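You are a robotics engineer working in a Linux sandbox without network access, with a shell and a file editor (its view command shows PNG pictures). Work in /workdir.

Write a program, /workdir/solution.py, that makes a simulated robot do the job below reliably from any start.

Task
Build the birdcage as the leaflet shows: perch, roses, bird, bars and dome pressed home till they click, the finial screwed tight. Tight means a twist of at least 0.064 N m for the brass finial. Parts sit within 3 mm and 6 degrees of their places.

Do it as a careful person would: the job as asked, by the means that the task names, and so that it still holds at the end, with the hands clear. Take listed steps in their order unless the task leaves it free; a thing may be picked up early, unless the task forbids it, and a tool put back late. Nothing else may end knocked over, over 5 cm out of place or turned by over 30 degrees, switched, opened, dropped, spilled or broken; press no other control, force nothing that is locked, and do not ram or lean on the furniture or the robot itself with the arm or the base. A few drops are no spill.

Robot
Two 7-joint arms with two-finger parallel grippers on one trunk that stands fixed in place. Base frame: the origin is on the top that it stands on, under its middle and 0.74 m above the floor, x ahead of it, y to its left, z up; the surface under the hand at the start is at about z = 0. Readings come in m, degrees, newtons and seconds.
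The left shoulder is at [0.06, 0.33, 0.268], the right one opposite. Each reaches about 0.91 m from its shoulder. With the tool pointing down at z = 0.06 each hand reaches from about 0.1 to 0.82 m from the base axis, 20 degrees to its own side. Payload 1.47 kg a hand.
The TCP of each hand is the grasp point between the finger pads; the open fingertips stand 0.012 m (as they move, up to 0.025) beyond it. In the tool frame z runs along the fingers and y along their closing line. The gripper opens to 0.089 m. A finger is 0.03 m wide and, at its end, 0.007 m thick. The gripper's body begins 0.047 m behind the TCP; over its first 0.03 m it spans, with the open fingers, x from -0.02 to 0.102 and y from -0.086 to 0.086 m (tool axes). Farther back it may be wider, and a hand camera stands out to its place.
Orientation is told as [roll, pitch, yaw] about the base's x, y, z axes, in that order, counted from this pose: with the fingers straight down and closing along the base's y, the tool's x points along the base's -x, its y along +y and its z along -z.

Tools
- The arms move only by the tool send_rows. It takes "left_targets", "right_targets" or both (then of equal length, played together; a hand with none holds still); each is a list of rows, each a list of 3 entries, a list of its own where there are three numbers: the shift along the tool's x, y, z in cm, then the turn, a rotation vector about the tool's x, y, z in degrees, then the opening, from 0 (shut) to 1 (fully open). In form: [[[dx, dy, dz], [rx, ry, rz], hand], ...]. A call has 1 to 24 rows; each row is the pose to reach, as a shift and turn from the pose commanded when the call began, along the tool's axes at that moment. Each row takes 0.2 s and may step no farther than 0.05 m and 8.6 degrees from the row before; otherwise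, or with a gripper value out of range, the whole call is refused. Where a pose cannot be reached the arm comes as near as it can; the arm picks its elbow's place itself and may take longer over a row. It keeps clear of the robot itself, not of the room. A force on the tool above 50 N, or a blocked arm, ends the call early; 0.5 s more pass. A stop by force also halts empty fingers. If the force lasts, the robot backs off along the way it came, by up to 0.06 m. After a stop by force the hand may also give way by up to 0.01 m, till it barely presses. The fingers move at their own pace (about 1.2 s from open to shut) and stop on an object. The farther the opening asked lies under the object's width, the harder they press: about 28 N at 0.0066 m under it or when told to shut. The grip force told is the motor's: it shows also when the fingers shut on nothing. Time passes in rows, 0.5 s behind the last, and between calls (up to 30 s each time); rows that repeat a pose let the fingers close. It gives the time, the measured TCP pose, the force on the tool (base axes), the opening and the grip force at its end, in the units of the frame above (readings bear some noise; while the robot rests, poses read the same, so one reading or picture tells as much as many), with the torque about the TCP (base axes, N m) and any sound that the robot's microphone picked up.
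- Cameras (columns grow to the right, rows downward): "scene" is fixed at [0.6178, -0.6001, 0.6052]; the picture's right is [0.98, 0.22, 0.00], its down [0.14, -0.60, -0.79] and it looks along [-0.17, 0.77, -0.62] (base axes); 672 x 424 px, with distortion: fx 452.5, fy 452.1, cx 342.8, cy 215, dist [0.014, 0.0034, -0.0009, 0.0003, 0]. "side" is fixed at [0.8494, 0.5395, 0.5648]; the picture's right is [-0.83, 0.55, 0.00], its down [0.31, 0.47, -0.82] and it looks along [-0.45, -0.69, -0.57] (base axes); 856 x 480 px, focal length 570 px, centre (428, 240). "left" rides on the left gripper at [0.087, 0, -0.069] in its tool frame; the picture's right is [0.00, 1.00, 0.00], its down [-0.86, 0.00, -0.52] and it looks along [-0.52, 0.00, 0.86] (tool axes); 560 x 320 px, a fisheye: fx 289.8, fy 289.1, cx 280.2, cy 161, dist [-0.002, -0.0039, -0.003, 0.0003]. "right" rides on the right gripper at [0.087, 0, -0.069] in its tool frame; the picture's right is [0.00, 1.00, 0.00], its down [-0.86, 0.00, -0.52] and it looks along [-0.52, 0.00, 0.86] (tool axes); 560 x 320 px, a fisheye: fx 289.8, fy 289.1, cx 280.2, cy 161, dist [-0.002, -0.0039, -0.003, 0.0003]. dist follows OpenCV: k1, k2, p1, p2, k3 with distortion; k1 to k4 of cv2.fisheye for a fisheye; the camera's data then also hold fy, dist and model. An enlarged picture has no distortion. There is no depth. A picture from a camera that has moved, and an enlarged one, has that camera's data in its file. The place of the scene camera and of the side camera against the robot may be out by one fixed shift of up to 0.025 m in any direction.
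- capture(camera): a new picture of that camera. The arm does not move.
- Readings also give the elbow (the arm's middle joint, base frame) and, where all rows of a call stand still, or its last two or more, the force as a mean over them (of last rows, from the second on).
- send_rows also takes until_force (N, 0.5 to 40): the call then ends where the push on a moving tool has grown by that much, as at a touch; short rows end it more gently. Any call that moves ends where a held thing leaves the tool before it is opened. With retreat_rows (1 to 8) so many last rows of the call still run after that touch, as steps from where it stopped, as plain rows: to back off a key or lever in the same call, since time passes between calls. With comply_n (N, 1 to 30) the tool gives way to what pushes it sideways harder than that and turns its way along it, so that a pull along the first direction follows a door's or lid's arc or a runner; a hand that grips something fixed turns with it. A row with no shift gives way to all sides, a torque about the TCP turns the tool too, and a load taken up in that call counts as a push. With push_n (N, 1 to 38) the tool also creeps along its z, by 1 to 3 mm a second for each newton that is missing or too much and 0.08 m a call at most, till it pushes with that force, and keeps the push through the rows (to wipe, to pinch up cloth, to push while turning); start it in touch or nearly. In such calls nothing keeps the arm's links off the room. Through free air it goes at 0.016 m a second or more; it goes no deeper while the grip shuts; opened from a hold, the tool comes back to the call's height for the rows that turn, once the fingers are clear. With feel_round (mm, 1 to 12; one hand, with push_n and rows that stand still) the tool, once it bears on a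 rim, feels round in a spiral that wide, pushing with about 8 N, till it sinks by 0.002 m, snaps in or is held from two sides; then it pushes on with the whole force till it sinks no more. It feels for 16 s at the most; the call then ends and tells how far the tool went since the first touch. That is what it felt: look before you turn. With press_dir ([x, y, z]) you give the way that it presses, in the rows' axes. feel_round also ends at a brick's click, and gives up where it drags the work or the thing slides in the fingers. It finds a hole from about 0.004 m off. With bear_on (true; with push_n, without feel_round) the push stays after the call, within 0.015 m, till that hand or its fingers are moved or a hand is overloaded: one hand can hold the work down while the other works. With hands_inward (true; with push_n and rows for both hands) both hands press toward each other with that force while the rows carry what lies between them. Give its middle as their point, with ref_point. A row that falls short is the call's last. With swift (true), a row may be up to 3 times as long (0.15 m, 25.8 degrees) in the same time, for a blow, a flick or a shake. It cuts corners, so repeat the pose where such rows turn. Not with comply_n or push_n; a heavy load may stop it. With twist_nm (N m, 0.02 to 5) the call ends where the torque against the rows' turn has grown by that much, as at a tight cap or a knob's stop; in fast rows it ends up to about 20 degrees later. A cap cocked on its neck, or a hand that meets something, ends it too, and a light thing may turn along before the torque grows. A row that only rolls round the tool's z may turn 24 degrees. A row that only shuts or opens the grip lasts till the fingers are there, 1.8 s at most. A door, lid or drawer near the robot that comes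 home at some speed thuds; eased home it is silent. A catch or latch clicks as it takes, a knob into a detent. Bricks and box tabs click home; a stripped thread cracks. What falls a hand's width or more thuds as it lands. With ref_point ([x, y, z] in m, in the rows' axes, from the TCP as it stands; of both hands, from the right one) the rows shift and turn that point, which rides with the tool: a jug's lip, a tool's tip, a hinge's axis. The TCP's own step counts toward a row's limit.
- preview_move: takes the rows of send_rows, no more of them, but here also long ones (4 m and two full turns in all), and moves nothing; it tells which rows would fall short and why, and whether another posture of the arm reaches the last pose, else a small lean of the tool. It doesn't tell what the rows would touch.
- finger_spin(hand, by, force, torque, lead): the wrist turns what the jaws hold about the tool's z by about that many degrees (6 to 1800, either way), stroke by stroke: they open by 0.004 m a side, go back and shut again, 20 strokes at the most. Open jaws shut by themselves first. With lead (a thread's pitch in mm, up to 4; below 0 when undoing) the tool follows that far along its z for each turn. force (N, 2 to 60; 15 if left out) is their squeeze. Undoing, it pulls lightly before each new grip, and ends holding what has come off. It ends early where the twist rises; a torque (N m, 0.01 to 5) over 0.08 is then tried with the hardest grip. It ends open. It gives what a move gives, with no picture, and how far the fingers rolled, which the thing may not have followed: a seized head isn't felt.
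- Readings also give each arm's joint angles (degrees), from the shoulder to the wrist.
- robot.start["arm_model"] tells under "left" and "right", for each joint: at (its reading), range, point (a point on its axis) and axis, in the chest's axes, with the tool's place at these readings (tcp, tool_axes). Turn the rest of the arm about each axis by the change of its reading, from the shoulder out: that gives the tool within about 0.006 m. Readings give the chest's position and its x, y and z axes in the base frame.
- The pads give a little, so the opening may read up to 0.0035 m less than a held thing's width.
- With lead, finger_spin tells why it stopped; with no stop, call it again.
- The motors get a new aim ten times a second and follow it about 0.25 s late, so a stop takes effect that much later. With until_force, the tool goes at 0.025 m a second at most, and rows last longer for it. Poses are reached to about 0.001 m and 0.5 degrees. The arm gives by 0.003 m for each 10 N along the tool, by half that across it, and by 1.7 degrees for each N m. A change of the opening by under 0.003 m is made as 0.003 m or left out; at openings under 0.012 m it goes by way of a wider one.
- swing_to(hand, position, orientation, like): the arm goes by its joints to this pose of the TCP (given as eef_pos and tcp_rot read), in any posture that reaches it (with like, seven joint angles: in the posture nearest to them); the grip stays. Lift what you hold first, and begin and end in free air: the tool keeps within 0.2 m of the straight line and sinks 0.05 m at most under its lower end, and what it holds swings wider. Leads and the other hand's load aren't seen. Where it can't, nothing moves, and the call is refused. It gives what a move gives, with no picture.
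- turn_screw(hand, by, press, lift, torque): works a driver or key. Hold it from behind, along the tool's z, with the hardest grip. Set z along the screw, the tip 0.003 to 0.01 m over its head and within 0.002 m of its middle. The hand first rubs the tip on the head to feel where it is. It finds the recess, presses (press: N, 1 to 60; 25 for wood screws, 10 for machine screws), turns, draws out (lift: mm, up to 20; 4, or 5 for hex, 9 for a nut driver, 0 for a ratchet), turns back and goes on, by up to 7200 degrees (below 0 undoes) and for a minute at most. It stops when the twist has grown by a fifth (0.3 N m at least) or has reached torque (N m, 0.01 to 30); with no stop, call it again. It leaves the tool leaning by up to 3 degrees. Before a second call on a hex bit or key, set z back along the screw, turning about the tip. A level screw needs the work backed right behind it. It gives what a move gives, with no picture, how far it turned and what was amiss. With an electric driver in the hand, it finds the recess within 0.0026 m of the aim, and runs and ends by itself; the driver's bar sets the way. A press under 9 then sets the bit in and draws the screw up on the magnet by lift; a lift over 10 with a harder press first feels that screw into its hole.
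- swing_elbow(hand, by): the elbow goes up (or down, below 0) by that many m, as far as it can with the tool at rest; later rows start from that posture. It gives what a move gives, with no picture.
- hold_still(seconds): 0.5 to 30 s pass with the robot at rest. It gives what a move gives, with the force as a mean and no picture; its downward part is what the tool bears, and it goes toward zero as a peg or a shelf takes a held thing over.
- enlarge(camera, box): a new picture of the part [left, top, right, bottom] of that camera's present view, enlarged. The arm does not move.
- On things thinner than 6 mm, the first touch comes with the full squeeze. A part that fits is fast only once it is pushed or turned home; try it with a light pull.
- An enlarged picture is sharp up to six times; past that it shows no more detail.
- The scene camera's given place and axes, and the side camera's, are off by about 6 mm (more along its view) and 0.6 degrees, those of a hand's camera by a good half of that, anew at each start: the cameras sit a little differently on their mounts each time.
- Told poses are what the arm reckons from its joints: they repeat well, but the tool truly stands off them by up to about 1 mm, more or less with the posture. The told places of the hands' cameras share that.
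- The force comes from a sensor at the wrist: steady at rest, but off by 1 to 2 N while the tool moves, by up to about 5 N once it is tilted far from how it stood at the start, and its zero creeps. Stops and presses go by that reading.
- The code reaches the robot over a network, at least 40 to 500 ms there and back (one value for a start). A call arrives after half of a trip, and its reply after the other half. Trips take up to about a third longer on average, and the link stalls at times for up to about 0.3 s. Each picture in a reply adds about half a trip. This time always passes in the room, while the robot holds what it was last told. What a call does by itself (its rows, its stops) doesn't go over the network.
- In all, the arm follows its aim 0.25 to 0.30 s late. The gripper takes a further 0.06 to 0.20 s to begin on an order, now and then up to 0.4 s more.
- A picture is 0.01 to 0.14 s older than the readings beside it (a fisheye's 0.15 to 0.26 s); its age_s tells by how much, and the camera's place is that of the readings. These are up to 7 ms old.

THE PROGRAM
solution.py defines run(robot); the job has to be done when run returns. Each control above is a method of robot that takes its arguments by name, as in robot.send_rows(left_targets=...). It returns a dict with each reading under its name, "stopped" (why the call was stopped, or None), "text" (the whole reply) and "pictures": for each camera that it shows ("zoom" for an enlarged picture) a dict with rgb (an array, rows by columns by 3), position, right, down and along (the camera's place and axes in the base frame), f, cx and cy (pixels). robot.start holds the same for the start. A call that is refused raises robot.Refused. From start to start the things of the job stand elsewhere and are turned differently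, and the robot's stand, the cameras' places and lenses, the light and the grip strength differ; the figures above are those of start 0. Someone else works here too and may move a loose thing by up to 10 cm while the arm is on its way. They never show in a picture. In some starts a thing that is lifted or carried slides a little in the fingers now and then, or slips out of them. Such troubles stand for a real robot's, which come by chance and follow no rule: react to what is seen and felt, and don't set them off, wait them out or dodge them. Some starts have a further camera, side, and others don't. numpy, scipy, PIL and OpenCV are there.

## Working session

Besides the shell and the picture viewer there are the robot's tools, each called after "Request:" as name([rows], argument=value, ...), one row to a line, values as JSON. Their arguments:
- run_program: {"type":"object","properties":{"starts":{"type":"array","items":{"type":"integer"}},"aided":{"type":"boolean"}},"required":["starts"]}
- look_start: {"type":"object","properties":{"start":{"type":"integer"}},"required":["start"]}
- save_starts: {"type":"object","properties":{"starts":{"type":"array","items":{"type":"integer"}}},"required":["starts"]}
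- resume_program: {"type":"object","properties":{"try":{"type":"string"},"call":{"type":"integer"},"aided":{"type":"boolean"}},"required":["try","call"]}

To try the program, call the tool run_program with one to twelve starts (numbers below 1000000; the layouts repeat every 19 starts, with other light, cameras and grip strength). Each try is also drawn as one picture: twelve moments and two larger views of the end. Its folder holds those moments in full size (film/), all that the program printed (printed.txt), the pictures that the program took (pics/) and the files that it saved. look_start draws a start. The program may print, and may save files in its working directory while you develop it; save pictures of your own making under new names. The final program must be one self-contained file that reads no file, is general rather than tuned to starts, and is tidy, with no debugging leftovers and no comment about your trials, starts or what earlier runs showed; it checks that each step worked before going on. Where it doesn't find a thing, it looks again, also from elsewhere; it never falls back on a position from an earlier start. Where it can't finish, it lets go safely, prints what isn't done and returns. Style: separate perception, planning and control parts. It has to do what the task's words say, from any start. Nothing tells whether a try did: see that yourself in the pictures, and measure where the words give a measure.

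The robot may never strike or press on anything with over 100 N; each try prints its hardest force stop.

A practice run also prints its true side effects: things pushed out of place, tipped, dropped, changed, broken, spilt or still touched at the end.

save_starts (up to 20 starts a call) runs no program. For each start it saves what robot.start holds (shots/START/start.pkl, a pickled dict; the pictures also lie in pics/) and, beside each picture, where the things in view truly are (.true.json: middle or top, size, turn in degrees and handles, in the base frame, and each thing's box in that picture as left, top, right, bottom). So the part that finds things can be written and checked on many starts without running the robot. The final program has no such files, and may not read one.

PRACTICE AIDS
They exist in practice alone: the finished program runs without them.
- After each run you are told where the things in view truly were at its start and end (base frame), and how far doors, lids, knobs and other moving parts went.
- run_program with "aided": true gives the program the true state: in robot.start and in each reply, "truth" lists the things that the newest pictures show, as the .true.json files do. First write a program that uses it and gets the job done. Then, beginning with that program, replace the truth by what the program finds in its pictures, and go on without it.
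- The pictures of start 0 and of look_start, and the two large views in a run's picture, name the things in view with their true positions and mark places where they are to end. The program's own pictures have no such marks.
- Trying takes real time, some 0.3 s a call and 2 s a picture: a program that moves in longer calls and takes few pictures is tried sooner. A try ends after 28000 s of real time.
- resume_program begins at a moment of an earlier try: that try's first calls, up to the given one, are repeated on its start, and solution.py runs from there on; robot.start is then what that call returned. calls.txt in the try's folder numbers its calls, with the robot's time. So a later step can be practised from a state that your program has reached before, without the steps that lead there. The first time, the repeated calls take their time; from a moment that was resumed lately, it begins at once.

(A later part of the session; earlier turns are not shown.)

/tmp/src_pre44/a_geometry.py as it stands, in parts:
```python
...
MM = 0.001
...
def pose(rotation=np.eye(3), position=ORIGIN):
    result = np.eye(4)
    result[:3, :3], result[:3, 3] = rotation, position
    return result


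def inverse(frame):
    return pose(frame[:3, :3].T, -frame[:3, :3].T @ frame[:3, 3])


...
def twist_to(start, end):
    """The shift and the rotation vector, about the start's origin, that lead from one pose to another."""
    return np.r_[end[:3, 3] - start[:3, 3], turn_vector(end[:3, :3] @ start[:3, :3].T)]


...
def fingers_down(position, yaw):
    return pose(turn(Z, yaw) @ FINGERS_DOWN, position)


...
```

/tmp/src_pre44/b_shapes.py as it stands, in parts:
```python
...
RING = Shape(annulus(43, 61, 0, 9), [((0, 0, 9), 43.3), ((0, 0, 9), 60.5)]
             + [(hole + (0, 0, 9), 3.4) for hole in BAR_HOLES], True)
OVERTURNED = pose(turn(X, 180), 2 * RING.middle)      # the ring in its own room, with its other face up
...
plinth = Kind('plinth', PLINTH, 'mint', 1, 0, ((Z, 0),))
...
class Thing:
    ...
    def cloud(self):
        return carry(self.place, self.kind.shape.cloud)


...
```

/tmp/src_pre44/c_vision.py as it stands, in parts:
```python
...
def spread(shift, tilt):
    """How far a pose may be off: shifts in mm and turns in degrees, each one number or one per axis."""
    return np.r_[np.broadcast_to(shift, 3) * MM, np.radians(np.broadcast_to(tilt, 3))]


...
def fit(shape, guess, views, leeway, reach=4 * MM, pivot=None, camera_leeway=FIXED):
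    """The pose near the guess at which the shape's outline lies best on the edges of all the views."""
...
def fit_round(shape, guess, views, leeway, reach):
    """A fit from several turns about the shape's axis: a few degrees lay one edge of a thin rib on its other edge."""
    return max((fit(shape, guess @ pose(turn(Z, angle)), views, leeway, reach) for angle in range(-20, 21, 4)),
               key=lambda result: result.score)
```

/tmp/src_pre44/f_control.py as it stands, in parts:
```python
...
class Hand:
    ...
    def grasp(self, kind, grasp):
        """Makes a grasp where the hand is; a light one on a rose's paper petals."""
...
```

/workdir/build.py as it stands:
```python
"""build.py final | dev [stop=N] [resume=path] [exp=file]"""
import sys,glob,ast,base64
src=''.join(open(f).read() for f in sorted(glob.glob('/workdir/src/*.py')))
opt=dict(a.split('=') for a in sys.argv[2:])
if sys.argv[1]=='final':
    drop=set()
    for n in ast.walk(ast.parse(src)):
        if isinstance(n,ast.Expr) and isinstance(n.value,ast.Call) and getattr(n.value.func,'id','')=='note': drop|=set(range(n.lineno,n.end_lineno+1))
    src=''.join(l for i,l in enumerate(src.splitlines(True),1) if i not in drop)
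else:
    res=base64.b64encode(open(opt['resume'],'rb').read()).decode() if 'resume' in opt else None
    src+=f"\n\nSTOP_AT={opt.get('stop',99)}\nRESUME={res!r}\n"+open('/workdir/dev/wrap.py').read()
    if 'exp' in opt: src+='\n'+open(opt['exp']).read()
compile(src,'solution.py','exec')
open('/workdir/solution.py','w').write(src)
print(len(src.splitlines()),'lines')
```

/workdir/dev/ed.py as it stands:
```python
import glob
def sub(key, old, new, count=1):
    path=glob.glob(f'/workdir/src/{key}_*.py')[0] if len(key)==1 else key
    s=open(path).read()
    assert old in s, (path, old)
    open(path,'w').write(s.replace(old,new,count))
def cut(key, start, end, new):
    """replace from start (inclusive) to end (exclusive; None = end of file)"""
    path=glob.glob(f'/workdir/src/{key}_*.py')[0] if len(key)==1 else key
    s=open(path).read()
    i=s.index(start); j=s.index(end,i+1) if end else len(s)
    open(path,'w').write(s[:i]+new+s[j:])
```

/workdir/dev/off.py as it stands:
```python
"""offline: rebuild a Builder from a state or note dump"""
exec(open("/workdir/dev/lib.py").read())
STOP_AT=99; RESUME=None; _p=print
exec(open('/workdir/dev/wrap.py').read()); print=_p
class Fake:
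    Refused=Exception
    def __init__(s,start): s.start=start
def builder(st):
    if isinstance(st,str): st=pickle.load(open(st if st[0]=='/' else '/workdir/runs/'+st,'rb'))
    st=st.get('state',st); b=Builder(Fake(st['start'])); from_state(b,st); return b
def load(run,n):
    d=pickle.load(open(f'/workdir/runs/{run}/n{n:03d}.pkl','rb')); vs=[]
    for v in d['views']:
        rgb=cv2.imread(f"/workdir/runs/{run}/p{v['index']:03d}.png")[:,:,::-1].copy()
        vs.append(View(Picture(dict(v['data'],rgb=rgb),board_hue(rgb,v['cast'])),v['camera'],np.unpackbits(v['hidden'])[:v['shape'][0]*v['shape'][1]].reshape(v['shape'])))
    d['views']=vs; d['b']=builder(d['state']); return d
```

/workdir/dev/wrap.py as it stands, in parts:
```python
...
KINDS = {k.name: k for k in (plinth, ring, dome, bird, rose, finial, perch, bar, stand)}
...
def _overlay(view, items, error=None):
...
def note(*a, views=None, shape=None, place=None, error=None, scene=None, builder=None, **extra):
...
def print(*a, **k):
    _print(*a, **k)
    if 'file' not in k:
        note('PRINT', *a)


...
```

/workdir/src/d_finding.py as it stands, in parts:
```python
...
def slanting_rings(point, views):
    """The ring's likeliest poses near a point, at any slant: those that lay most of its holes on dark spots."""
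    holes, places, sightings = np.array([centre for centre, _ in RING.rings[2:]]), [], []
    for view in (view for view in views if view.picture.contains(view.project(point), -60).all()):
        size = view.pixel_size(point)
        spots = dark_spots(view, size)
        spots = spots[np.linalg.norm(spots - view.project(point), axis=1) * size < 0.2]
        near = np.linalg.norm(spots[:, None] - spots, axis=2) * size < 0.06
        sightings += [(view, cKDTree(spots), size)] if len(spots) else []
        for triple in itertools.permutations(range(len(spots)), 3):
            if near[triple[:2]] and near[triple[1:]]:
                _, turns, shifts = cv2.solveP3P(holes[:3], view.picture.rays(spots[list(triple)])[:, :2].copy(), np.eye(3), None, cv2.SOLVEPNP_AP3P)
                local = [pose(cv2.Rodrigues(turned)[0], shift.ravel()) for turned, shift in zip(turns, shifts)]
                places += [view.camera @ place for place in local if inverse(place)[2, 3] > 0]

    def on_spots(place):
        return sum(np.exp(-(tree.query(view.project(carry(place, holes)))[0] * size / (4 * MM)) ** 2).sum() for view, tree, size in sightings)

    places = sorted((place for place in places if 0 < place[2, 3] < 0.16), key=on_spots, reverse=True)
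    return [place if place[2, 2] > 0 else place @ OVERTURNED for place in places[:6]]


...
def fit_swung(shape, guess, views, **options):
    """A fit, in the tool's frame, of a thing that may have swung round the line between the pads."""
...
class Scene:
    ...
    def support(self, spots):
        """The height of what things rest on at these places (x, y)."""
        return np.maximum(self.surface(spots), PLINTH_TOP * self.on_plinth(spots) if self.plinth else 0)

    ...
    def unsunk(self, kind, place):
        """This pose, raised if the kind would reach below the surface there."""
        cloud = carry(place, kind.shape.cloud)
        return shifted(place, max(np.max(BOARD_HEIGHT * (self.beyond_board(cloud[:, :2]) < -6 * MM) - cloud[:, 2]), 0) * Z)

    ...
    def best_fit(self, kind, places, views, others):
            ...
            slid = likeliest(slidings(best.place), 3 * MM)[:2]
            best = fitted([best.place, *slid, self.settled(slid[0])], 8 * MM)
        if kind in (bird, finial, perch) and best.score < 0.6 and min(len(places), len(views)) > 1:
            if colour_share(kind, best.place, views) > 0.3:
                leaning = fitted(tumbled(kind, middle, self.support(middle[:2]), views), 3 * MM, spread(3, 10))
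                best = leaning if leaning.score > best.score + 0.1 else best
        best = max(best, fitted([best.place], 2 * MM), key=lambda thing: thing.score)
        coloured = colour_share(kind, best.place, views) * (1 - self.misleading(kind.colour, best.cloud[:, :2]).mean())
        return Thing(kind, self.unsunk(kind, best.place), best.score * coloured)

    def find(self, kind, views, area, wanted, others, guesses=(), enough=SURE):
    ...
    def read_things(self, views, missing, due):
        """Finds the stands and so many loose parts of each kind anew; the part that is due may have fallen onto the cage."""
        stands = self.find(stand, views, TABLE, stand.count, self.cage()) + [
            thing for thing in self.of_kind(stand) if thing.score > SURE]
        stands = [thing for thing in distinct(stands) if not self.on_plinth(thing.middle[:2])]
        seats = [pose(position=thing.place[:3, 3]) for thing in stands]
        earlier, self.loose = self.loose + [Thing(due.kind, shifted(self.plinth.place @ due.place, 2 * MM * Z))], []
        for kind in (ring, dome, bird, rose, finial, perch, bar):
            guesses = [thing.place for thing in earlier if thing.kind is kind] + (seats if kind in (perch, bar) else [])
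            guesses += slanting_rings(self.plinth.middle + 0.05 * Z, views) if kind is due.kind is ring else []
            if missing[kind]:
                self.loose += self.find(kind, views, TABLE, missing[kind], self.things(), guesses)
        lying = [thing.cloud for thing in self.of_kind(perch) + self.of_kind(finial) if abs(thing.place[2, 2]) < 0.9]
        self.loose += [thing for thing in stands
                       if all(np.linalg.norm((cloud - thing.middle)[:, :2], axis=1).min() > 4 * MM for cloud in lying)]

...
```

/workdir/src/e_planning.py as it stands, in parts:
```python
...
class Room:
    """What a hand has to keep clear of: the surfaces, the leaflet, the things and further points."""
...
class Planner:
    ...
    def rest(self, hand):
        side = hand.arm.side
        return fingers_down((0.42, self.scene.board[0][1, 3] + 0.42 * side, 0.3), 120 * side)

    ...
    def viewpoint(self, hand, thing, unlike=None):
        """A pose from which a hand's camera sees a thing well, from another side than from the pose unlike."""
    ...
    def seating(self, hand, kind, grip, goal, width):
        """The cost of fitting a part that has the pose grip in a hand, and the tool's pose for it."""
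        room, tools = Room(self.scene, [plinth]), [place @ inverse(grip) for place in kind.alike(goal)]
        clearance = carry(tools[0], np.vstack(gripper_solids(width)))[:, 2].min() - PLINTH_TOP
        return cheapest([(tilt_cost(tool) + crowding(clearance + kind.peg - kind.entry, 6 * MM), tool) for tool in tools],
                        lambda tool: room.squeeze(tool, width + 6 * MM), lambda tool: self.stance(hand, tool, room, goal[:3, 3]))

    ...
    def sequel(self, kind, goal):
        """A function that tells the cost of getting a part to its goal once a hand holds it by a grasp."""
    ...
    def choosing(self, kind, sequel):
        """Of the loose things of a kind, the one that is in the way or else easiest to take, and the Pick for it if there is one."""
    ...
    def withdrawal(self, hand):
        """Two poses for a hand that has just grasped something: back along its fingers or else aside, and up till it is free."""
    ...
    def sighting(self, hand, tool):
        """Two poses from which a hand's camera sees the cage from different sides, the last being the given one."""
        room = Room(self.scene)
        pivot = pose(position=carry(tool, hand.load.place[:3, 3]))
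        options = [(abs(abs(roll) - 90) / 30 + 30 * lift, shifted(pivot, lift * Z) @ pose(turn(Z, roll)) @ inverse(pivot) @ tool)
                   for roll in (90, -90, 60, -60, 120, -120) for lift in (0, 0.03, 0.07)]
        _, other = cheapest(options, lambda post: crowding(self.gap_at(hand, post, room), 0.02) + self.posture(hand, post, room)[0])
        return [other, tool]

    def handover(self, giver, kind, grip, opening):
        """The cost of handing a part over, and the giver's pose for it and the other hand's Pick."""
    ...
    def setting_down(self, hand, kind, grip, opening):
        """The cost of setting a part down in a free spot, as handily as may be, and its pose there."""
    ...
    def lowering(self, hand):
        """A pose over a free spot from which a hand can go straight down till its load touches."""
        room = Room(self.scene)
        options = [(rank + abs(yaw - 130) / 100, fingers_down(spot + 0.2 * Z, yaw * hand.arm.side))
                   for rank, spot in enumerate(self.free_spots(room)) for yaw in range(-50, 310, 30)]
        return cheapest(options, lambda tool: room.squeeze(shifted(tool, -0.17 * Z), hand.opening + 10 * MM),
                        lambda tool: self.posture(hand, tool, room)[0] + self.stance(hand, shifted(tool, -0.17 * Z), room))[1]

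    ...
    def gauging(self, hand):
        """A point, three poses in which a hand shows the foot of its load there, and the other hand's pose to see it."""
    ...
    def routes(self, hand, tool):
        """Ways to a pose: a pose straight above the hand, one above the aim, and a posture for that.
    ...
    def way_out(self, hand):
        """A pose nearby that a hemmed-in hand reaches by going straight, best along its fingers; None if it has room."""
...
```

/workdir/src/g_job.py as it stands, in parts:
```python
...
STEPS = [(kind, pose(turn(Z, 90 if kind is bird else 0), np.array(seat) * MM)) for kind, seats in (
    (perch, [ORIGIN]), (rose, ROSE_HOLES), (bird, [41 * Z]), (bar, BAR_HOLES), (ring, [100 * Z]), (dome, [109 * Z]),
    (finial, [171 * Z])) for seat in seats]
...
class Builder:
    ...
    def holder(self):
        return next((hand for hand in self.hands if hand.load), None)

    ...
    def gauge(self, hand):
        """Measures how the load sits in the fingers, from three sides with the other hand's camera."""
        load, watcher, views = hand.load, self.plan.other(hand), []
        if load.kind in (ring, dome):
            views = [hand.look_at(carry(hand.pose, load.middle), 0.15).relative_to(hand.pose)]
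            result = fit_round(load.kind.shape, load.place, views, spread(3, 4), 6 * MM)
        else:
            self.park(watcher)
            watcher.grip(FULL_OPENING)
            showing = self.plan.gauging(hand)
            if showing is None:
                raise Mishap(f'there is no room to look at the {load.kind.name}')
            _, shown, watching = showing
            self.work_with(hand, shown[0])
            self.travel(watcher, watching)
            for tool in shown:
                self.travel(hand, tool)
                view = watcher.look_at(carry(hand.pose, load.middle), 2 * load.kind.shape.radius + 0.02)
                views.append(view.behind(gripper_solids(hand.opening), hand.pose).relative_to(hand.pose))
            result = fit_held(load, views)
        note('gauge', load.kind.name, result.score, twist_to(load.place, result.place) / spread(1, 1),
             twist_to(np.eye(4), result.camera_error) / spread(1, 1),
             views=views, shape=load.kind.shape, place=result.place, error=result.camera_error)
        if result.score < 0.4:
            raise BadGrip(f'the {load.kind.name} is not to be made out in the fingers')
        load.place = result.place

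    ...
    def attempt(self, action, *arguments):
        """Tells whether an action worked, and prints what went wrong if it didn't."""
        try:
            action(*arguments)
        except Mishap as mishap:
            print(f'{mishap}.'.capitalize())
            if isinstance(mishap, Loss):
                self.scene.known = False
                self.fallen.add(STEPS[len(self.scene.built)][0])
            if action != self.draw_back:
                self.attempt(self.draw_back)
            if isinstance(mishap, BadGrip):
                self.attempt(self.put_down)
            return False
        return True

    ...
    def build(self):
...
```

View /workdir/v/a.png

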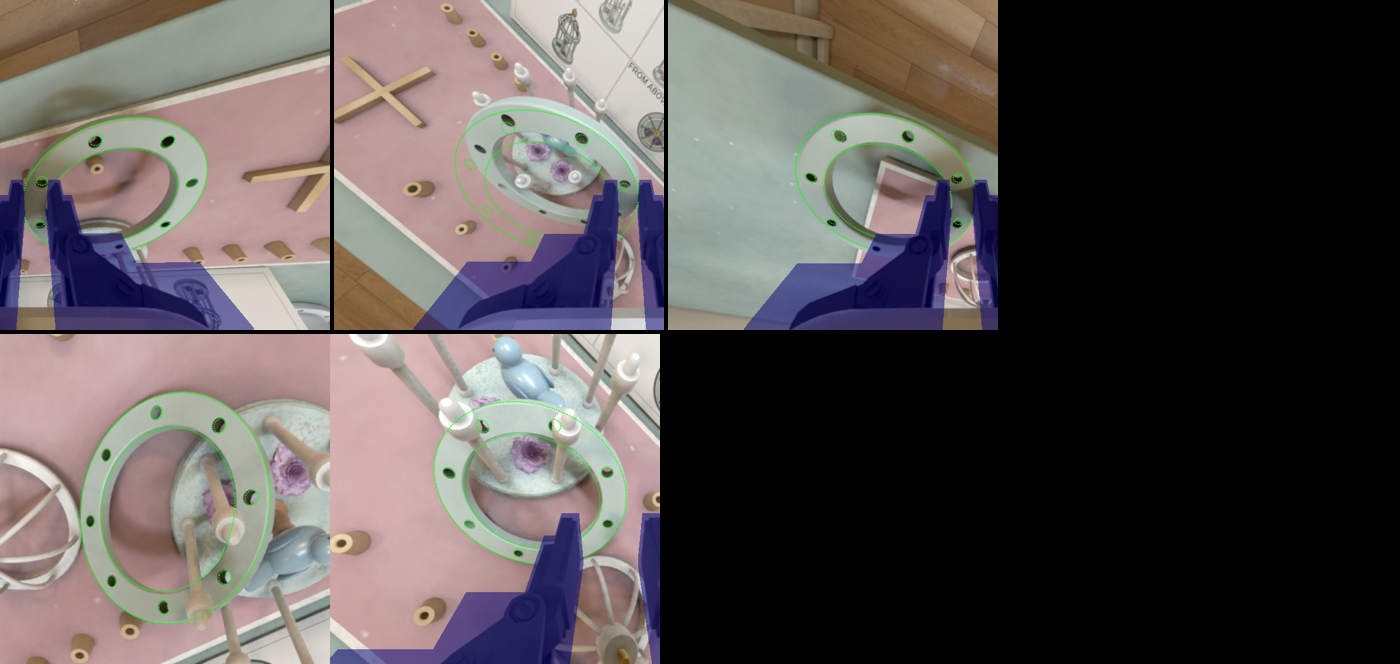

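```bash
cd /workdir; PYTHONPATH=dev python3 - <<'EOF'
from ed import *
sub('d',"""        return Thing(kind, self.unsunk(kind, best.place), best.score * coloured)
""","""        is_plinth = kind is ring and np.linalg.norm(best.middle - self.plinth.middle) < 0.03
        return Thing(kind, self.unsunk(kind, best.place), 0 if is_plinth else best.score * coloured)
""")
sub('d','''"""The ring's likeliest poses near a point, at any slant: those that lay most of its holes on dark spots."""''',
'''"""The ring's likeliest poses beside or over a point, at any slant: those that lay most of its holes on dark spots."""''')
sub('d',"""    places = sorted((place for place in places if 0 < place[2, 3] < 0.16), key=on_spots, reverse=True)
    return [place if place[2, 2] > 0 else place @ OVERTURNED for place in places[:6]]""",
"""    places = [place for place in places if 0 < place[2, 3] < 0.16 and np.linalg.norm(place[:3, 3] - point) > 0.03]
    return [place if place[2, 2] > 0 else place @ OVERTURNED for place in heapq.nlargest(6, places, on_spots)]""")
sub('d',"slanting_rings(self.plinth.middle + 0.05 * Z, views)","slanting_rings(self.plinth.place[:3, 3], views)")
sub('g',"""            result = fit_round(load.kind.shape, load.place, views, spread(3, 4), 6 * MM)
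""","""            result = fit_round(load.kind.shape, load.place, views, spread(3, 4), 6 * MM)
            if result.score < 0.5:
                result = max(result, fit_swung(load.kind.shape, load.place, views), key=lambda fit: fit.score)
""")
sub('g',"""        if result.score < 0.4:
            raise BadGrip""","""        if result.score < (0.3 if load.kind is ring else 0.4):      # the ring has the table's colour
            raise BadGrip""")
sub('e','''        room = Room(self.scene)
        options = [(rank + abs(yaw - 130) / 100, fingers_down(spot + 0.2 * Z, yaw * hand.arm.side))
''','''        room, centred = Room(self.scene), pose(position=-hand.load.middle * (1, 1, 0))
        options = [(rank + abs(yaw - 130) / 100, fingers_down(spot + 0.2 * Z, yaw * hand.arm.side) @ centred)
''')
EOF
python3 build.py dev >/dev/null; cat dev/lib.py | head -20; cat dev/t34.py; cat > dev/t64.py <<'EOF'
exec(open("/workdir/dev/off.py").read())
for n in (6,13,25):
    d=load('045_start150',n); h=d['b'].holder(); v=d['views']
    r=fit_round(RING,h.load.place,v,spread(3,4),6*MM); s=fit_swung(RING,h.load.place,v)
    print(n,r.score,s.score,(twist_to(h.load.place,s.place)/spread(1,1)).round(1))
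    cv2.imwrite(f'/workdir/v/g{n}.png',_overlay(v[0],[(RING,s.place)]))
EOF
python3 dev/t64.py; python3 dev/t34.py 045_start150:10 045_start150:14 045_start150:17 045_start150:26 | grep -E "ring|045"
```

```text
import pickle,glob,sys,time
sys.path.insert(0,'/workdir')
from grid import grid
import os
def note(*a,**k): pass
for _f in sorted(glob.glob('/workdir/src/*.py')):
    if os.path.basename(_f)[0]<=os.environ.get('UPTO','z'): exec(compile(open(_f).read(),_f,'exec'))
np.set_printoptions(precision=4,suppress=True,linewidth=170)
CAM0=pose(np.array([[0,1,0],[-0.856,0,-0.517],[-0.517,0,0.856]]).T,[0.087,0,-0.068]); CAM0[:3,:3]=Rotation.from_matrix(CAM0[:3,:3]).as_matrix()
def tool_of(st,h): return pose(Rotation.from_euler('xyz',st[h+'_tcp_rot'],degrees=True).as_matrix()@FINGERS_DOWN,st[h+'_eef_pos'])
class Rec:
    def __init__(s,run):
        s.run=run; s.d={t[0]:t for t in pickle.load(open(f'/workdir/runs/{run}/rec.pkl','rb'))}; s.eye={'left':CAM0,'right':CAM0}
    def load(s):
        e=pickle.load(open('/workdir/dev/eyes.pkl','rb'))[s.run]; s.eye,s.plinth=e; return s
    def bgr(s,tag): return cv2.imread(f'/workdir/runs/{s.run}/{tag}.png')
    def tool(s,tag,h=None): return tool_of(s.d[tag][2],h or s.d[tag][4])
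    def truth(s,name,tag=None):
        out={}
        for t in ([s.d[tag]] if tag else s.d.values()):
"""t34.py RUN:n .. : replay a survey's read_things and list the loose parts"""
exec(open("/workdir/dev/off.py").read())
import re
for a in sys.argv[1:]:
    run,n,*kinds=a.split(':'); d=load(run,int(n)); b=d['b']; s=b.scene
    placed=[t.kind for t in s.built+[h.load for h in b.hands if h.load]]
    s.read_fixtures(load(run,int(re.search(r'survey \[(\d+)\]',open(f'/workdir/runs/{run}/log.txt').read()).group(1)))['views']); t0=time.time()
    s.read_things(d['views'],{k:k.count-placed.count(k) for k,_ in STEPS},Thing(*STEPS[len(s.built)]))
    print(a,'stands',len(s.of_kind(stand)),np.round(s.leaflet[0],3),np.round(s.leaflet[1:],3),round(time.time()-t0))
    for t in s.loose:
        if t.kind.name in kinds or not kinds and t.kind is not stand: print('   ',t.kind.name,f'{t.score:.2f}',(t.middle/MM).round(1),t.place[:3,2].round(2))
6 0.7365802 0.73141086 [ 0.9  0.7  0.2  0.7 -0.8  1.3]
13 0.1577087 0.14021707 [ -0.5   1.    0.8   0.1 -23.9   1.2]
25 0.36737925 0.53078085 [ 0.8 -0.1  2.9  0.4 -5.9  0.3]
045_start150:10 stands 12 [0.    0.273] [-0.238  0.18 ] 4
    ring 0.63 [421.2  50.9  58.6] [0.61 0.31 0.73]
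045_start150:14 stands 12 [0.    0.273] [-0.238  0.18 ] 4
    ring 0.39 [574.7 303.3  15.1] [0.01 0.01 1.  ]
045_start150:17 stands 12 [0.    0.273] [-0.238  0.18 ] 4
    ring 0.32 [572.9 304.5  15.2] [0.02 0.01 1.  ]
045_start150:26 stands 12 [0.    0.273] [-0.238  0.18 ] 4
    ring 0.51 [568.4 314.9  15.3] [0.01 0.   1.  ]
```

```bash
cd /workdir; python3 -c "
import cv2,numpy as np
cv2.imwrite('v/a.png',np.hstack([cv2.resize(cv2.imread(f'v/g{n}.png'),(600,600)) for n in (13,25)]))"
```

```text
(no output)
```

View /workdir/v/a.png

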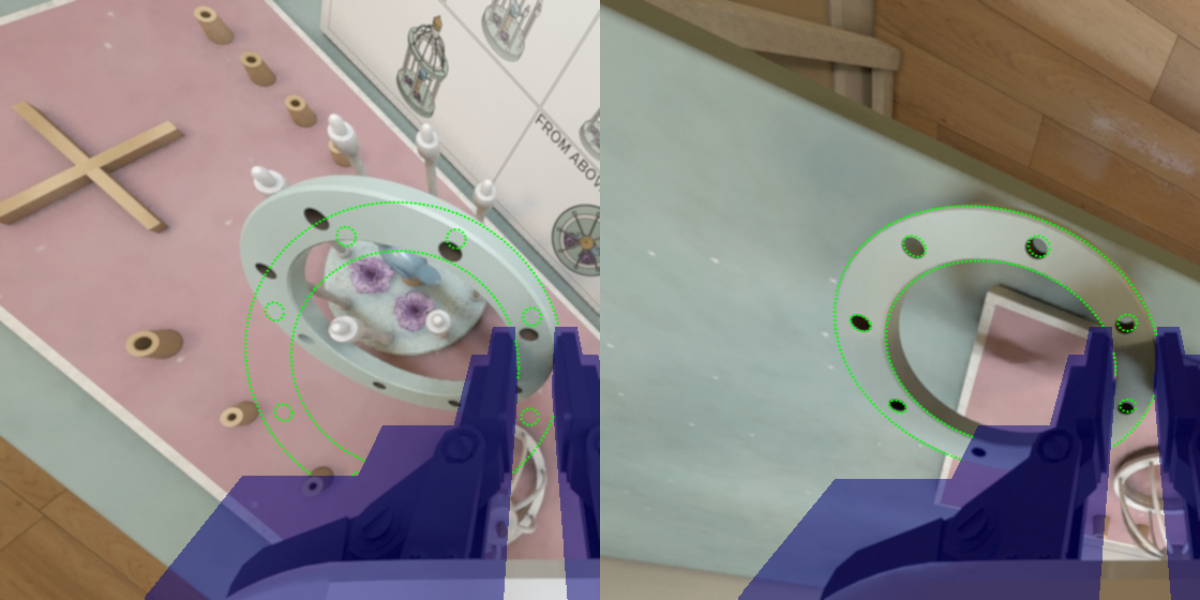

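```bash
cd /workdir; PYTHONPATH=dev python3 - <<'EOF'
from ed import *
sub('g',"""        if result.score < (0.3 if load.kind is ring else 0.4):      # the ring has the table's colour
""","""        if result.score < 0.4:
""")
EOF
./X3 042_start150 0726 "(25,25,50),(78,0,60),(20,-55,60),(0,70,45),(-30,-10,45)"
```

```text
2458 lines
```

Request:
resume_program(try="042_start150", call=726)

```text
start 150: the program ran to its end; ended at 1705 s after 394 calls; force stops 0; side effects: none; picture: runs/046_start150/film.png
truly, at the start (base frame, m): green cage ring middle [0.475, -0.205, 0.024], turned 90.0 degrees; turned perch middle [0.513, 0.001, 0.019], turned 148.0 degrees; china bluebird middle [0.537, -0.046, 0.021], turned -174.0 degrees; mauve paper rose middle [0.525, 0.054, 0.026], turned 90.0 degrees; mauve paper rose middle [0.55, 0.136, 0.022], turned 57.0 degrees; cage bar middle [0.345, -0.125, 0.076], turned 90.0 degrees; cage bar middle [0.345, -0.17, 0.076], turned 90.0 degrees; cage bar middle [0.345, -0.215, 0.076], turned 90.0 degrees; cage bar middle [0.345, -0.26, 0.076], turned 90.0 degrees; cage bar middle [0.345, 0.125, 0.076], turned 90.0 degrees; cage bar middle [0.345, 0.17, 0.076], turned 90.0 degrees; cage bar middle [0.345, 0.215, 0.076], turned 90.0 degrees; cage bar middle [0.345, 0.26, 0.076], turned 90.0 degrees; wire dome middle [0.453, 0.151, 0.05], turned 162.0 degrees; brass finial middle [0.295, 0.275, 0.025], turned 79.0 degrees; birdcage leaflet middle [0.178, -0.027, 0.133], turned 90.0 degrees
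truly, at the end (base frame, m): green cage ring middle [0.383, 0.044, 0.06], turned 112.0 degrees; turned perch middle [0.379, -0.007, 0.043], turned 107.0 degrees; china bluebird middle [0.379, -0.004, 0.079], turned 88.0 degrees; mauve paper rose middle [0.4, 0.014, 0.03], turned -166.0 degrees; mauve paper rose middle [0.398, -0.028, 0.03], turned -33.0 degrees; cage bar middle [0.398, -0.055, 0.077], turned 2.0 degrees; cage bar middle [0.359, -0.055, 0.077], turned 107.0 degrees; cage bar middle [0.359, 0.041, 0.077], turned -27.0 degrees; cage bar middle [0.427, -0.028, 0.077], turned 79.0 degrees; cage bar middle [0.331, -0.027, 0.077], turned 84.0 degrees; cage bar middle [0.427, 0.012, 0.077], turned -109.0 degrees; cage bar middle [0.399, 0.041, 0.077], turned -87.0 degrees; cage bar middle [0.331, 0.013, 0.077], turned 59.0 degrees; wire dome middle [0.453, 0.151, 0.05], turned 162.0 degrees; brass finial middle [0.295, 0.275, 0.025], turned 79.0 degrees; green cage plinth middle [0.379, -0.007, 0.02], turned 90.0 degrees
The ring was dropped on purpose.
refitted after (25, 25, 50) in 1
The ring was dropped on purpose.
refitted after (78, 0, 60) in 1
The ring was dropped on purpose.
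No ring is to be seen.
No ring is to be seen.
refitted after (20, -55, 60) in 3
The ring was dropped on purpose.
ck: room.squeeze(pick.tool, pick.grasp.width, pick.opening),
                    lambda pick: self.stance(pick.hand, pick.tool, room, thing.middle),
                    lambda pick: sequel(pick.hand, pick.grasp))
  File "solution.py", line 1324, in cheapest
    cost += further[done](option) - GOOD_ENOUGH
            ~~~~~~~~~~~~~^^^^^^^^
  File "solution.py", line 1422, in <lambda>
    lambda pick: self.stance(pick.hand, pick.tool, room, thing.middle),
                 ~~~~~~~~~~~^^^^^^^^^^^^^^^^^^^^^^^^^^^^^^^^^^^^^^^^^^
  File "solution.py", line 1385, in stance
    return strain + (0 if watched is None else room.sight_cost(watched, (backed(tool, STAND_OFF) @ hand.eye)[:3, 3]))
                                               ~~~~~~~~~~~~~~~^^^^^^^^^^^^^^^^^^^^^^^^^^^^^^^^^^^^^^^^^^^^^^^^^^^^^^
  File "solution.py", line 1217, in sight_cost
    return 3 * max(0.0, 1 - self.gap(way[way[:, 2] > point[2] + 0.018]) / 0.012)
                            ~~~~~~~~^^^^^^^^^^^^^^^^^^^^^^^^^^^^^^^^^^^
  File "solution.py", line 1208, in gap
    return min(self.tree.query(points, distance_upper_bound=most)[0].min(), most)
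               ~~~~~~~~~~~~~~~~~~~~~~~~~~~~~~~~~~~~~~~~~~~~~~~~~~~~~~~~~^^
    return umr_minimum(a, axis, None, out, keepdims, initial, where)
ValueError: zero-size array to reduction operation minimum which has no identity

built 12 time 1705 cpu 77 MB 308
```

```bash
cd /workdir; PYTHONPATH=dev python3 - <<'EOF'
from ed import *
sub('e',"return min(self.tree.query(points, distance_upper_bound=most)[0].min(), most)","return self.tree.query(points, distance_upper_bound=most)[0].min(initial=most)")
EOF
W=170 ./L 046_start150 | grep -vE " press | grasp|ready|step|pressed" | cut -c1-130 | head -64; grep " ring 0" runs/046_start150/log.txt | grep -v gauge
```

```text
 0 0.0 1 limits (-1, -1) (-1, -1) (-1, -1) 4.12.0
 731 1186.7 2 inspect ring True 0.4557 [ 0.4755 -0.2039 0.0242] [ 0.0017 -0.0035 1. ] [001]
 731 1186.7 2 pick right 1 True [ 0.5108 -0.1677 0.0458] [-0.0017 0.0035 -1. ] 0.0318
 735 1193.1 2 inspect ring True 0.4557 [ 0.4763 -0.205 0.0232] [0.0066 0.0066 1. ] [002]
 739 1200.4 2 withdrawal [ 0.3 0.3 45. ] 0
 743 1207.7 2 DROP (25, 25, 50)
 743 1207.7 2 PRINT The ring was dropped on purpose.
 776 1234.8 8 survey [003]
 781 1247.4 9 inspect ring True 0.3969 [0.409 0.0399 0.0627] [0.7286 0.2889 0.621 ] [004]
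 781 1247.4 9 pick left 0 True [0.4001 0.0896 0.0845] [-0.7286 -0.2889 -0.621 ] 0.0278
 786 1256.7 10 inspect ring True 0.3969 [0.4086 0.0401 0.0623] [0.7249 0.2864 0.6265] [005]
 790 1263.5 13 withdrawal [3. 5.2 1.2] 100
 794 1273.4 13 gauge ring 0.59198165 [ 0.5332 -0.8302 0.115 0.5453 0.2883 -0.3946] [0. 0. 0. 0. 0. 0.] [006]
 802 1286.2 15 sight 0.733839 [ 0.38 -2.25 -0.96 -0.04 -0.04 -1.41] [007]
 804 1291.5 15 peck [0. 0. 0.] 6.301 [-0.1 -0.3 0.1] [-0.05 -0.12 3.73]
 815 1304.5 15 PRINT refitted after (25, 25, 50) in 1
 820 1312.4 16 inspect ring True 0.5541 [ 0.3791 -0.0009 0.1329] [ 0.0157 -0.0005 0.9999] [008]
 820 1312.4 17 pick right 0 True [ 0.3782 -0.0515 0.1544] [-0.0157 0.0005 -0.9999] 0.0318
 824 1320.8 17 inspect ring True 0.5541 [ 0.3787 -0.0012 0.1326] [0.0103 0.0003 0.9999] [009]
 828 1327.7 18 withdrawal [ 0.46 0.01 45. ] 0
 831 1332.4 18 DROP (78, 0, 60)
 831 1332.4 18 PRINT The ring was dropped on purpose.
 865 1362.7 24 survey [010]
 869 1372.9 24 inspect ring True 0.4746 [ 0.448 -0.0086 0.033 ] [ 0.2785 -0.0165 0.9603] [011]
 869 1372.9 25 pick right 0 True [ 0.4754 -0.0543 0.0466] [-0.2785 0.0165 -0.9603] 0.0318
 874 1382.6 25 inspect ring True 0.4746 [ 0.4491 -0.0091 0.0326] [ 0.2836 -0.0143 0.9588] [012]
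 878 1390.2 28 withdrawal [4.24 4.24 1.2 ] 100
 882 1400.0 29 gauge ring 0.67196864 [ 0.3338 -0.518 0.8557 -0.3159 -0.0138 -0.5081] [0. 0. 0. 0. 0. 0.] [013]
 889 1408.6 30 sight 0.6441317 [ 0.1581 0.7632 0.2854 0.1174 0.0391 -0.4553] [014]
 891 1413.9 30 peck [0. 0. 0.] 6.279 [0.4 0.4 0.5] [-0.36 0.11 3.61]
 902 1426.5 30 PRINT refitted after (78, 0, 60) in 1
 907 1435.9 31 inspect ring True 0.5044 [ 0.3787 -0.0021 0.1331] [-0.0015 0.0016 1. ] [015]
 907 1435.9 32 pick left 3 True [ 0.4291 -0.0049 0.156 ] [ 0.0015 -0.0016 -1. ] 0.0318
 911 1442.4 32 inspect ring True 0.5044 [ 0.3794 -0.0031 0.1326] [-0.0097 -0.0028 0.9999] [016]
 915 1449.6 32 withdrawal [-0.44 -0.12 45. ] 0
 918 1455.3 33 DROP (20, -55, 60)
 918 1455.3 33 PRINT The ring was dropped on purpose.
 951 1481.8 39 survey [017]
 951 1481.8 39 PRINT No ring is to be seen.
 983 1510.4 46 survey [018]
 983 1510.4 46 PRINT No ring is to be seen.
1015 1540.9 51 survey [019]
1020 1558.3 56 inspect ring True 0.2792 [ 0.3973 -0.0524 0.0889] [ 0.3467 -0.9203 0.1811] [020]
1020 1558.3 62 pick right 34 False [ 0.4099 -0.0333 0.1617] [-0.2721 -0.2834 -0.9196] 0.021
1025 1572.5 63 inspect ring True 0.2792 [ 0.3973 -0.0522 0.0885] [ 0.3495 -0.9197 0.179 ] [021]
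1029 1580.2 65 withdrawal [ 3. -5.2 1.2] 110
1039 1602.8 68 handover 0.6921244 [-1.17 0.2 -1.21 0.44 0.59 -0.66] [022]
1047 1614.4 68 gauge ring 0.66980606 [-0.75 1.28 0.84 0.82 -0.53 -0.11] [0. 0. 0. 0. 0. 0.] [023]
1054 1624.8 69 sight 0.6563834 [ 0.89 -4.8 -0.95 -0.08 -0.11 0.54] [024]
1056 1630.0 69 peck [0. 0. 0.] 6.324 [ 0. -0.1 -0.3] [0.24 0.06 3.78]
1067 1642.5 69 PRINT refitted after (20, -55, 60) in 3
1071 1647.6 71 inspect ring True 0.5691 [ 0.3799 -0.007 0.1328] [ 0.014 -0.0016 0.9999] [025]
1071 1647.6 72 pick left 2 True [ 0.3297 -0.0059 0.1563] [-0.014 0.0016 -0.9999] 0.0318
1075 1654.3 72 inspect ring True 0.5691 [ 0.3798 -0.0079 0.1326] [ 0.0064 -0.0032 1. ] [026]
1079 1661.1 72 withdrawal [ 0.29 -0.15 45. ] 0
1082 1665.8 72 DROP (0, 70, 45)
1082 1665.8 72 PRINT The ring was dropped on purpose.
1115 1691.7 76 survey [027]
1120 1704.9 77 inspect ring True 0.4637 [0.3832 0.0434 0.0609] [-0.0989 0.7382 0.6673] [028]
1120 1704.9 77 PRINT ck: room.squeeze(pick.tool, pick.grasp.width, pick.opening),
 File "solution.py", line 1324, in cheapest
 cost += further[done](option) - GOOD_ENOUGH
 File "solution.py", line 1422, in <lambda>
 lambda pick: self.stance(pick.hand, pick.tool, room, thing.middle),
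        ring 0.57 [408.8  40.1  62.4] [0.72 0.29 0.63]
        ring 0.63 [449.   -9.4  34.5] [ 0.28 -0.03  0.96]
        ring 0.58 [396.7 -52.9  91.2] [ 0.34 -0.92  0.18]
        ring 0.54 [383.8  43.7  63.5] [-0.1   0.74  0.66]
```

```bash
cd /workdir; PYTHONPATH=dev python3 - <<'EOF'
from ed import *
sub('g',"""        except Mishap as mishap:
            print(f'{mishap}.'.capitalize())
""","""        except (Mishap, ValueError) as mishap:      # the latter comes from a picture or a plan with too little in it
            note(traceback.format_exc()[-1200:] if isinstance(mishap, ValueError) else '')
            print(f'{mishap}.'.capitalize())
""")
EOF
cat > dev/t65.py <<'EOF'
"""fuzz the planner with things in random poses"""
exec(open("/workdir/dev/off.py").read())
import traceback
states={'perch':55,'rose':118,'bird':244,'bar':675,'ring':726,'dome':763,'finial':808}
rng=np.random.default_rng(int(sys.argv[1])); end=time.time()+float(sys.argv[2]); n=0
while time.time()<end:
    name=rng.choice(list(states)); kind=KINDS[name]; n+=1
    b=builder(f'042_start150/state_{states[name]:04d}.pkl'); s=b.scene; assert STEPS[len(s.built)][0] is kind
    s.loose=[t for t in s.loose if t.kind is not kind]; goal=s.plinth.place@STEPS[len(s.built)][1]
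    spot=rng.uniform((0.2,-0.6),(0.65,0.6)) if rng.random()<0.5 else s.plinth.place[:2,3]+rng.normal(size=2)*0.06
    R=Rotation.random(random_state=rng).as_matrix(); cl=kind.shape.cloud@R.T
    t=Thing(kind,pose(R,(*(spot-(R@kind.shape.middle)[:2]),s.support(spot)-cl[:,2].min()+rng.choice([0,0,0.02]))),0.6); s.loose.append(t)
    t0=time.time()
    try:
        seq=b.plan.sequel(kind,goal); th,p=b.plan.choosing(kind,seq)
        for h in b.hands: b.plan.viewpoint(h,t,unlike=h.pose)
        if p:
            h=p.hand; s.loose.remove(t); h.aim=p.tool; h.load=Thing(kind,inverse(p.grasp.tool)); h.held_by=p.grasp
            b.plan.withdrawal(h); b.plan.lowering(h); b.plan.gauging(h); b.plan.way_out(h)
            b.plan.handover(h,kind,h.load.place,p.grasp.width); b.plan.setting_down(h,kind,h.load.place,p.grasp.width)
            c,tool=b.plan.seating(h,kind,h.load.place,goal,p.grasp.width)
            if tool is not None: b.plan.sighting(h,tool)
            next(b.plan.routes(h,b.plan.rest(h)),None)
        print(n,name,spot.round(2),p is not None,round(time.time()-t0),flush=True)
    except Exception: print('CRASH',name,traceback.format_exc()[-700:],flush=True)
EOF
(python3 dev/t65.py 1 900 > /tmp/fuzz1.txt 2>&1 &)
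cat > dev/x2.py <<'EOF'
def experiment(b):
    b.ring_overturned = True
    b.fallen.add(ring)
    b.build()
EOF
python3 build.py dev resume=runs/042_start150/state_0726.pkl exp=dev/x2.py
```

```text
2440 lines
```

Request:
resume_program(try="042_start150", call=726)

```text
start 150: the program ran to its end; ended at 2245 s after 766 calls; force stops 0; side effects: none; picture: runs/047_start150/film.png
truly, at the start (base frame, m): green cage ring middle [0.475, -0.205, 0.024], turned 90.0 degrees; turned perch middle [0.513, 0.001, 0.019], turned 148.0 degrees; china bluebird middle [0.537, -0.046, 0.021], turned -174.0 degrees; mauve paper rose middle [0.525, 0.054, 0.026], turned 90.0 degrees; mauve paper rose middle [0.55, 0.136, 0.022], turned 57.0 degrees; cage bar middle [0.345, -0.125, 0.076], turned 90.0 degrees; cage bar middle [0.345, -0.17, 0.076], turned 90.0 degrees; cage bar middle [0.345, -0.215, 0.076], turned 90.0 degrees; cage bar middle [0.345, -0.26, 0.076], turned 90.0 degrees; cage bar middle [0.345, 0.125, 0.076], turned 90.0 degrees; cage bar middle [0.345, 0.17, 0.076], turned 90.0 degrees; cage bar middle [0.345, 0.215, 0.076], turned 90.0 degrees; cage bar middle [0.345, 0.26, 0.076], turned 90.0 degrees; wire dome middle [0.453, 0.151, 0.05], turned 162.0 degrees; brass finial middle [0.295, 0.275, 0.025], turned 79.0 degrees; birdcage leaflet middle [0.178, -0.027, 0.133], turned 90.0 degrees
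truly, at the end (base frame, m): green cage ring middle [0.501, 0.262, 0.016], turned 128.0 degrees; turned perch middle [0.386, -0.007, 0.043], turned 68.0 degrees; china bluebird middle [0.388, -0.005, 0.079], turned 49.0 degrees; mauve paper rose middle [0.416, -0.004, 0.03], turned 155.0 degrees; mauve paper rose middle [0.388, -0.035, 0.03], turned -72.0 degrees; cage bar middle [0.371, -0.057, 0.077], turned -37.0 degrees; cage bar middle [0.341, -0.032, 0.077], turned 68.0 degrees; cage bar middle [0.402, 0.043, 0.077], turned -67.0 degrees; cage bar middle [0.411, -0.053, 0.077], turned 40.0 degrees; cage bar middle [0.337, 0.008, 0.077], turned 45.0 degrees; cage bar middle [0.436, -0.022, 0.077], turned -148.0 degrees; cage bar middle [0.432, 0.017, 0.077], turned -126.0 degrees; cage bar middle [0.362, 0.039, 0.077], turned 20.0 degrees; wire dome middle [0.501, 0.262, 0.052], turned 173.0 degrees; brass finial middle [0.501, 0.262, 0.102], turned 71.0 degrees
The dome slipped out of the fingers.
The dome did not go home.
The dome is not where it was seen.
The dome did not find its seat.
The finial did not find its seat.
The cage is not where it was seen.
The plinth is not to be seen.
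The finial is not where it was seen.
The finial is not where it was seen.
No finial is to be seen.
The finial is not where it was seen.
No finial is to be seen.
No finial is to be seen.
Not fitted: finial.
built 14 time 2245 cpu 155 MB 414
```

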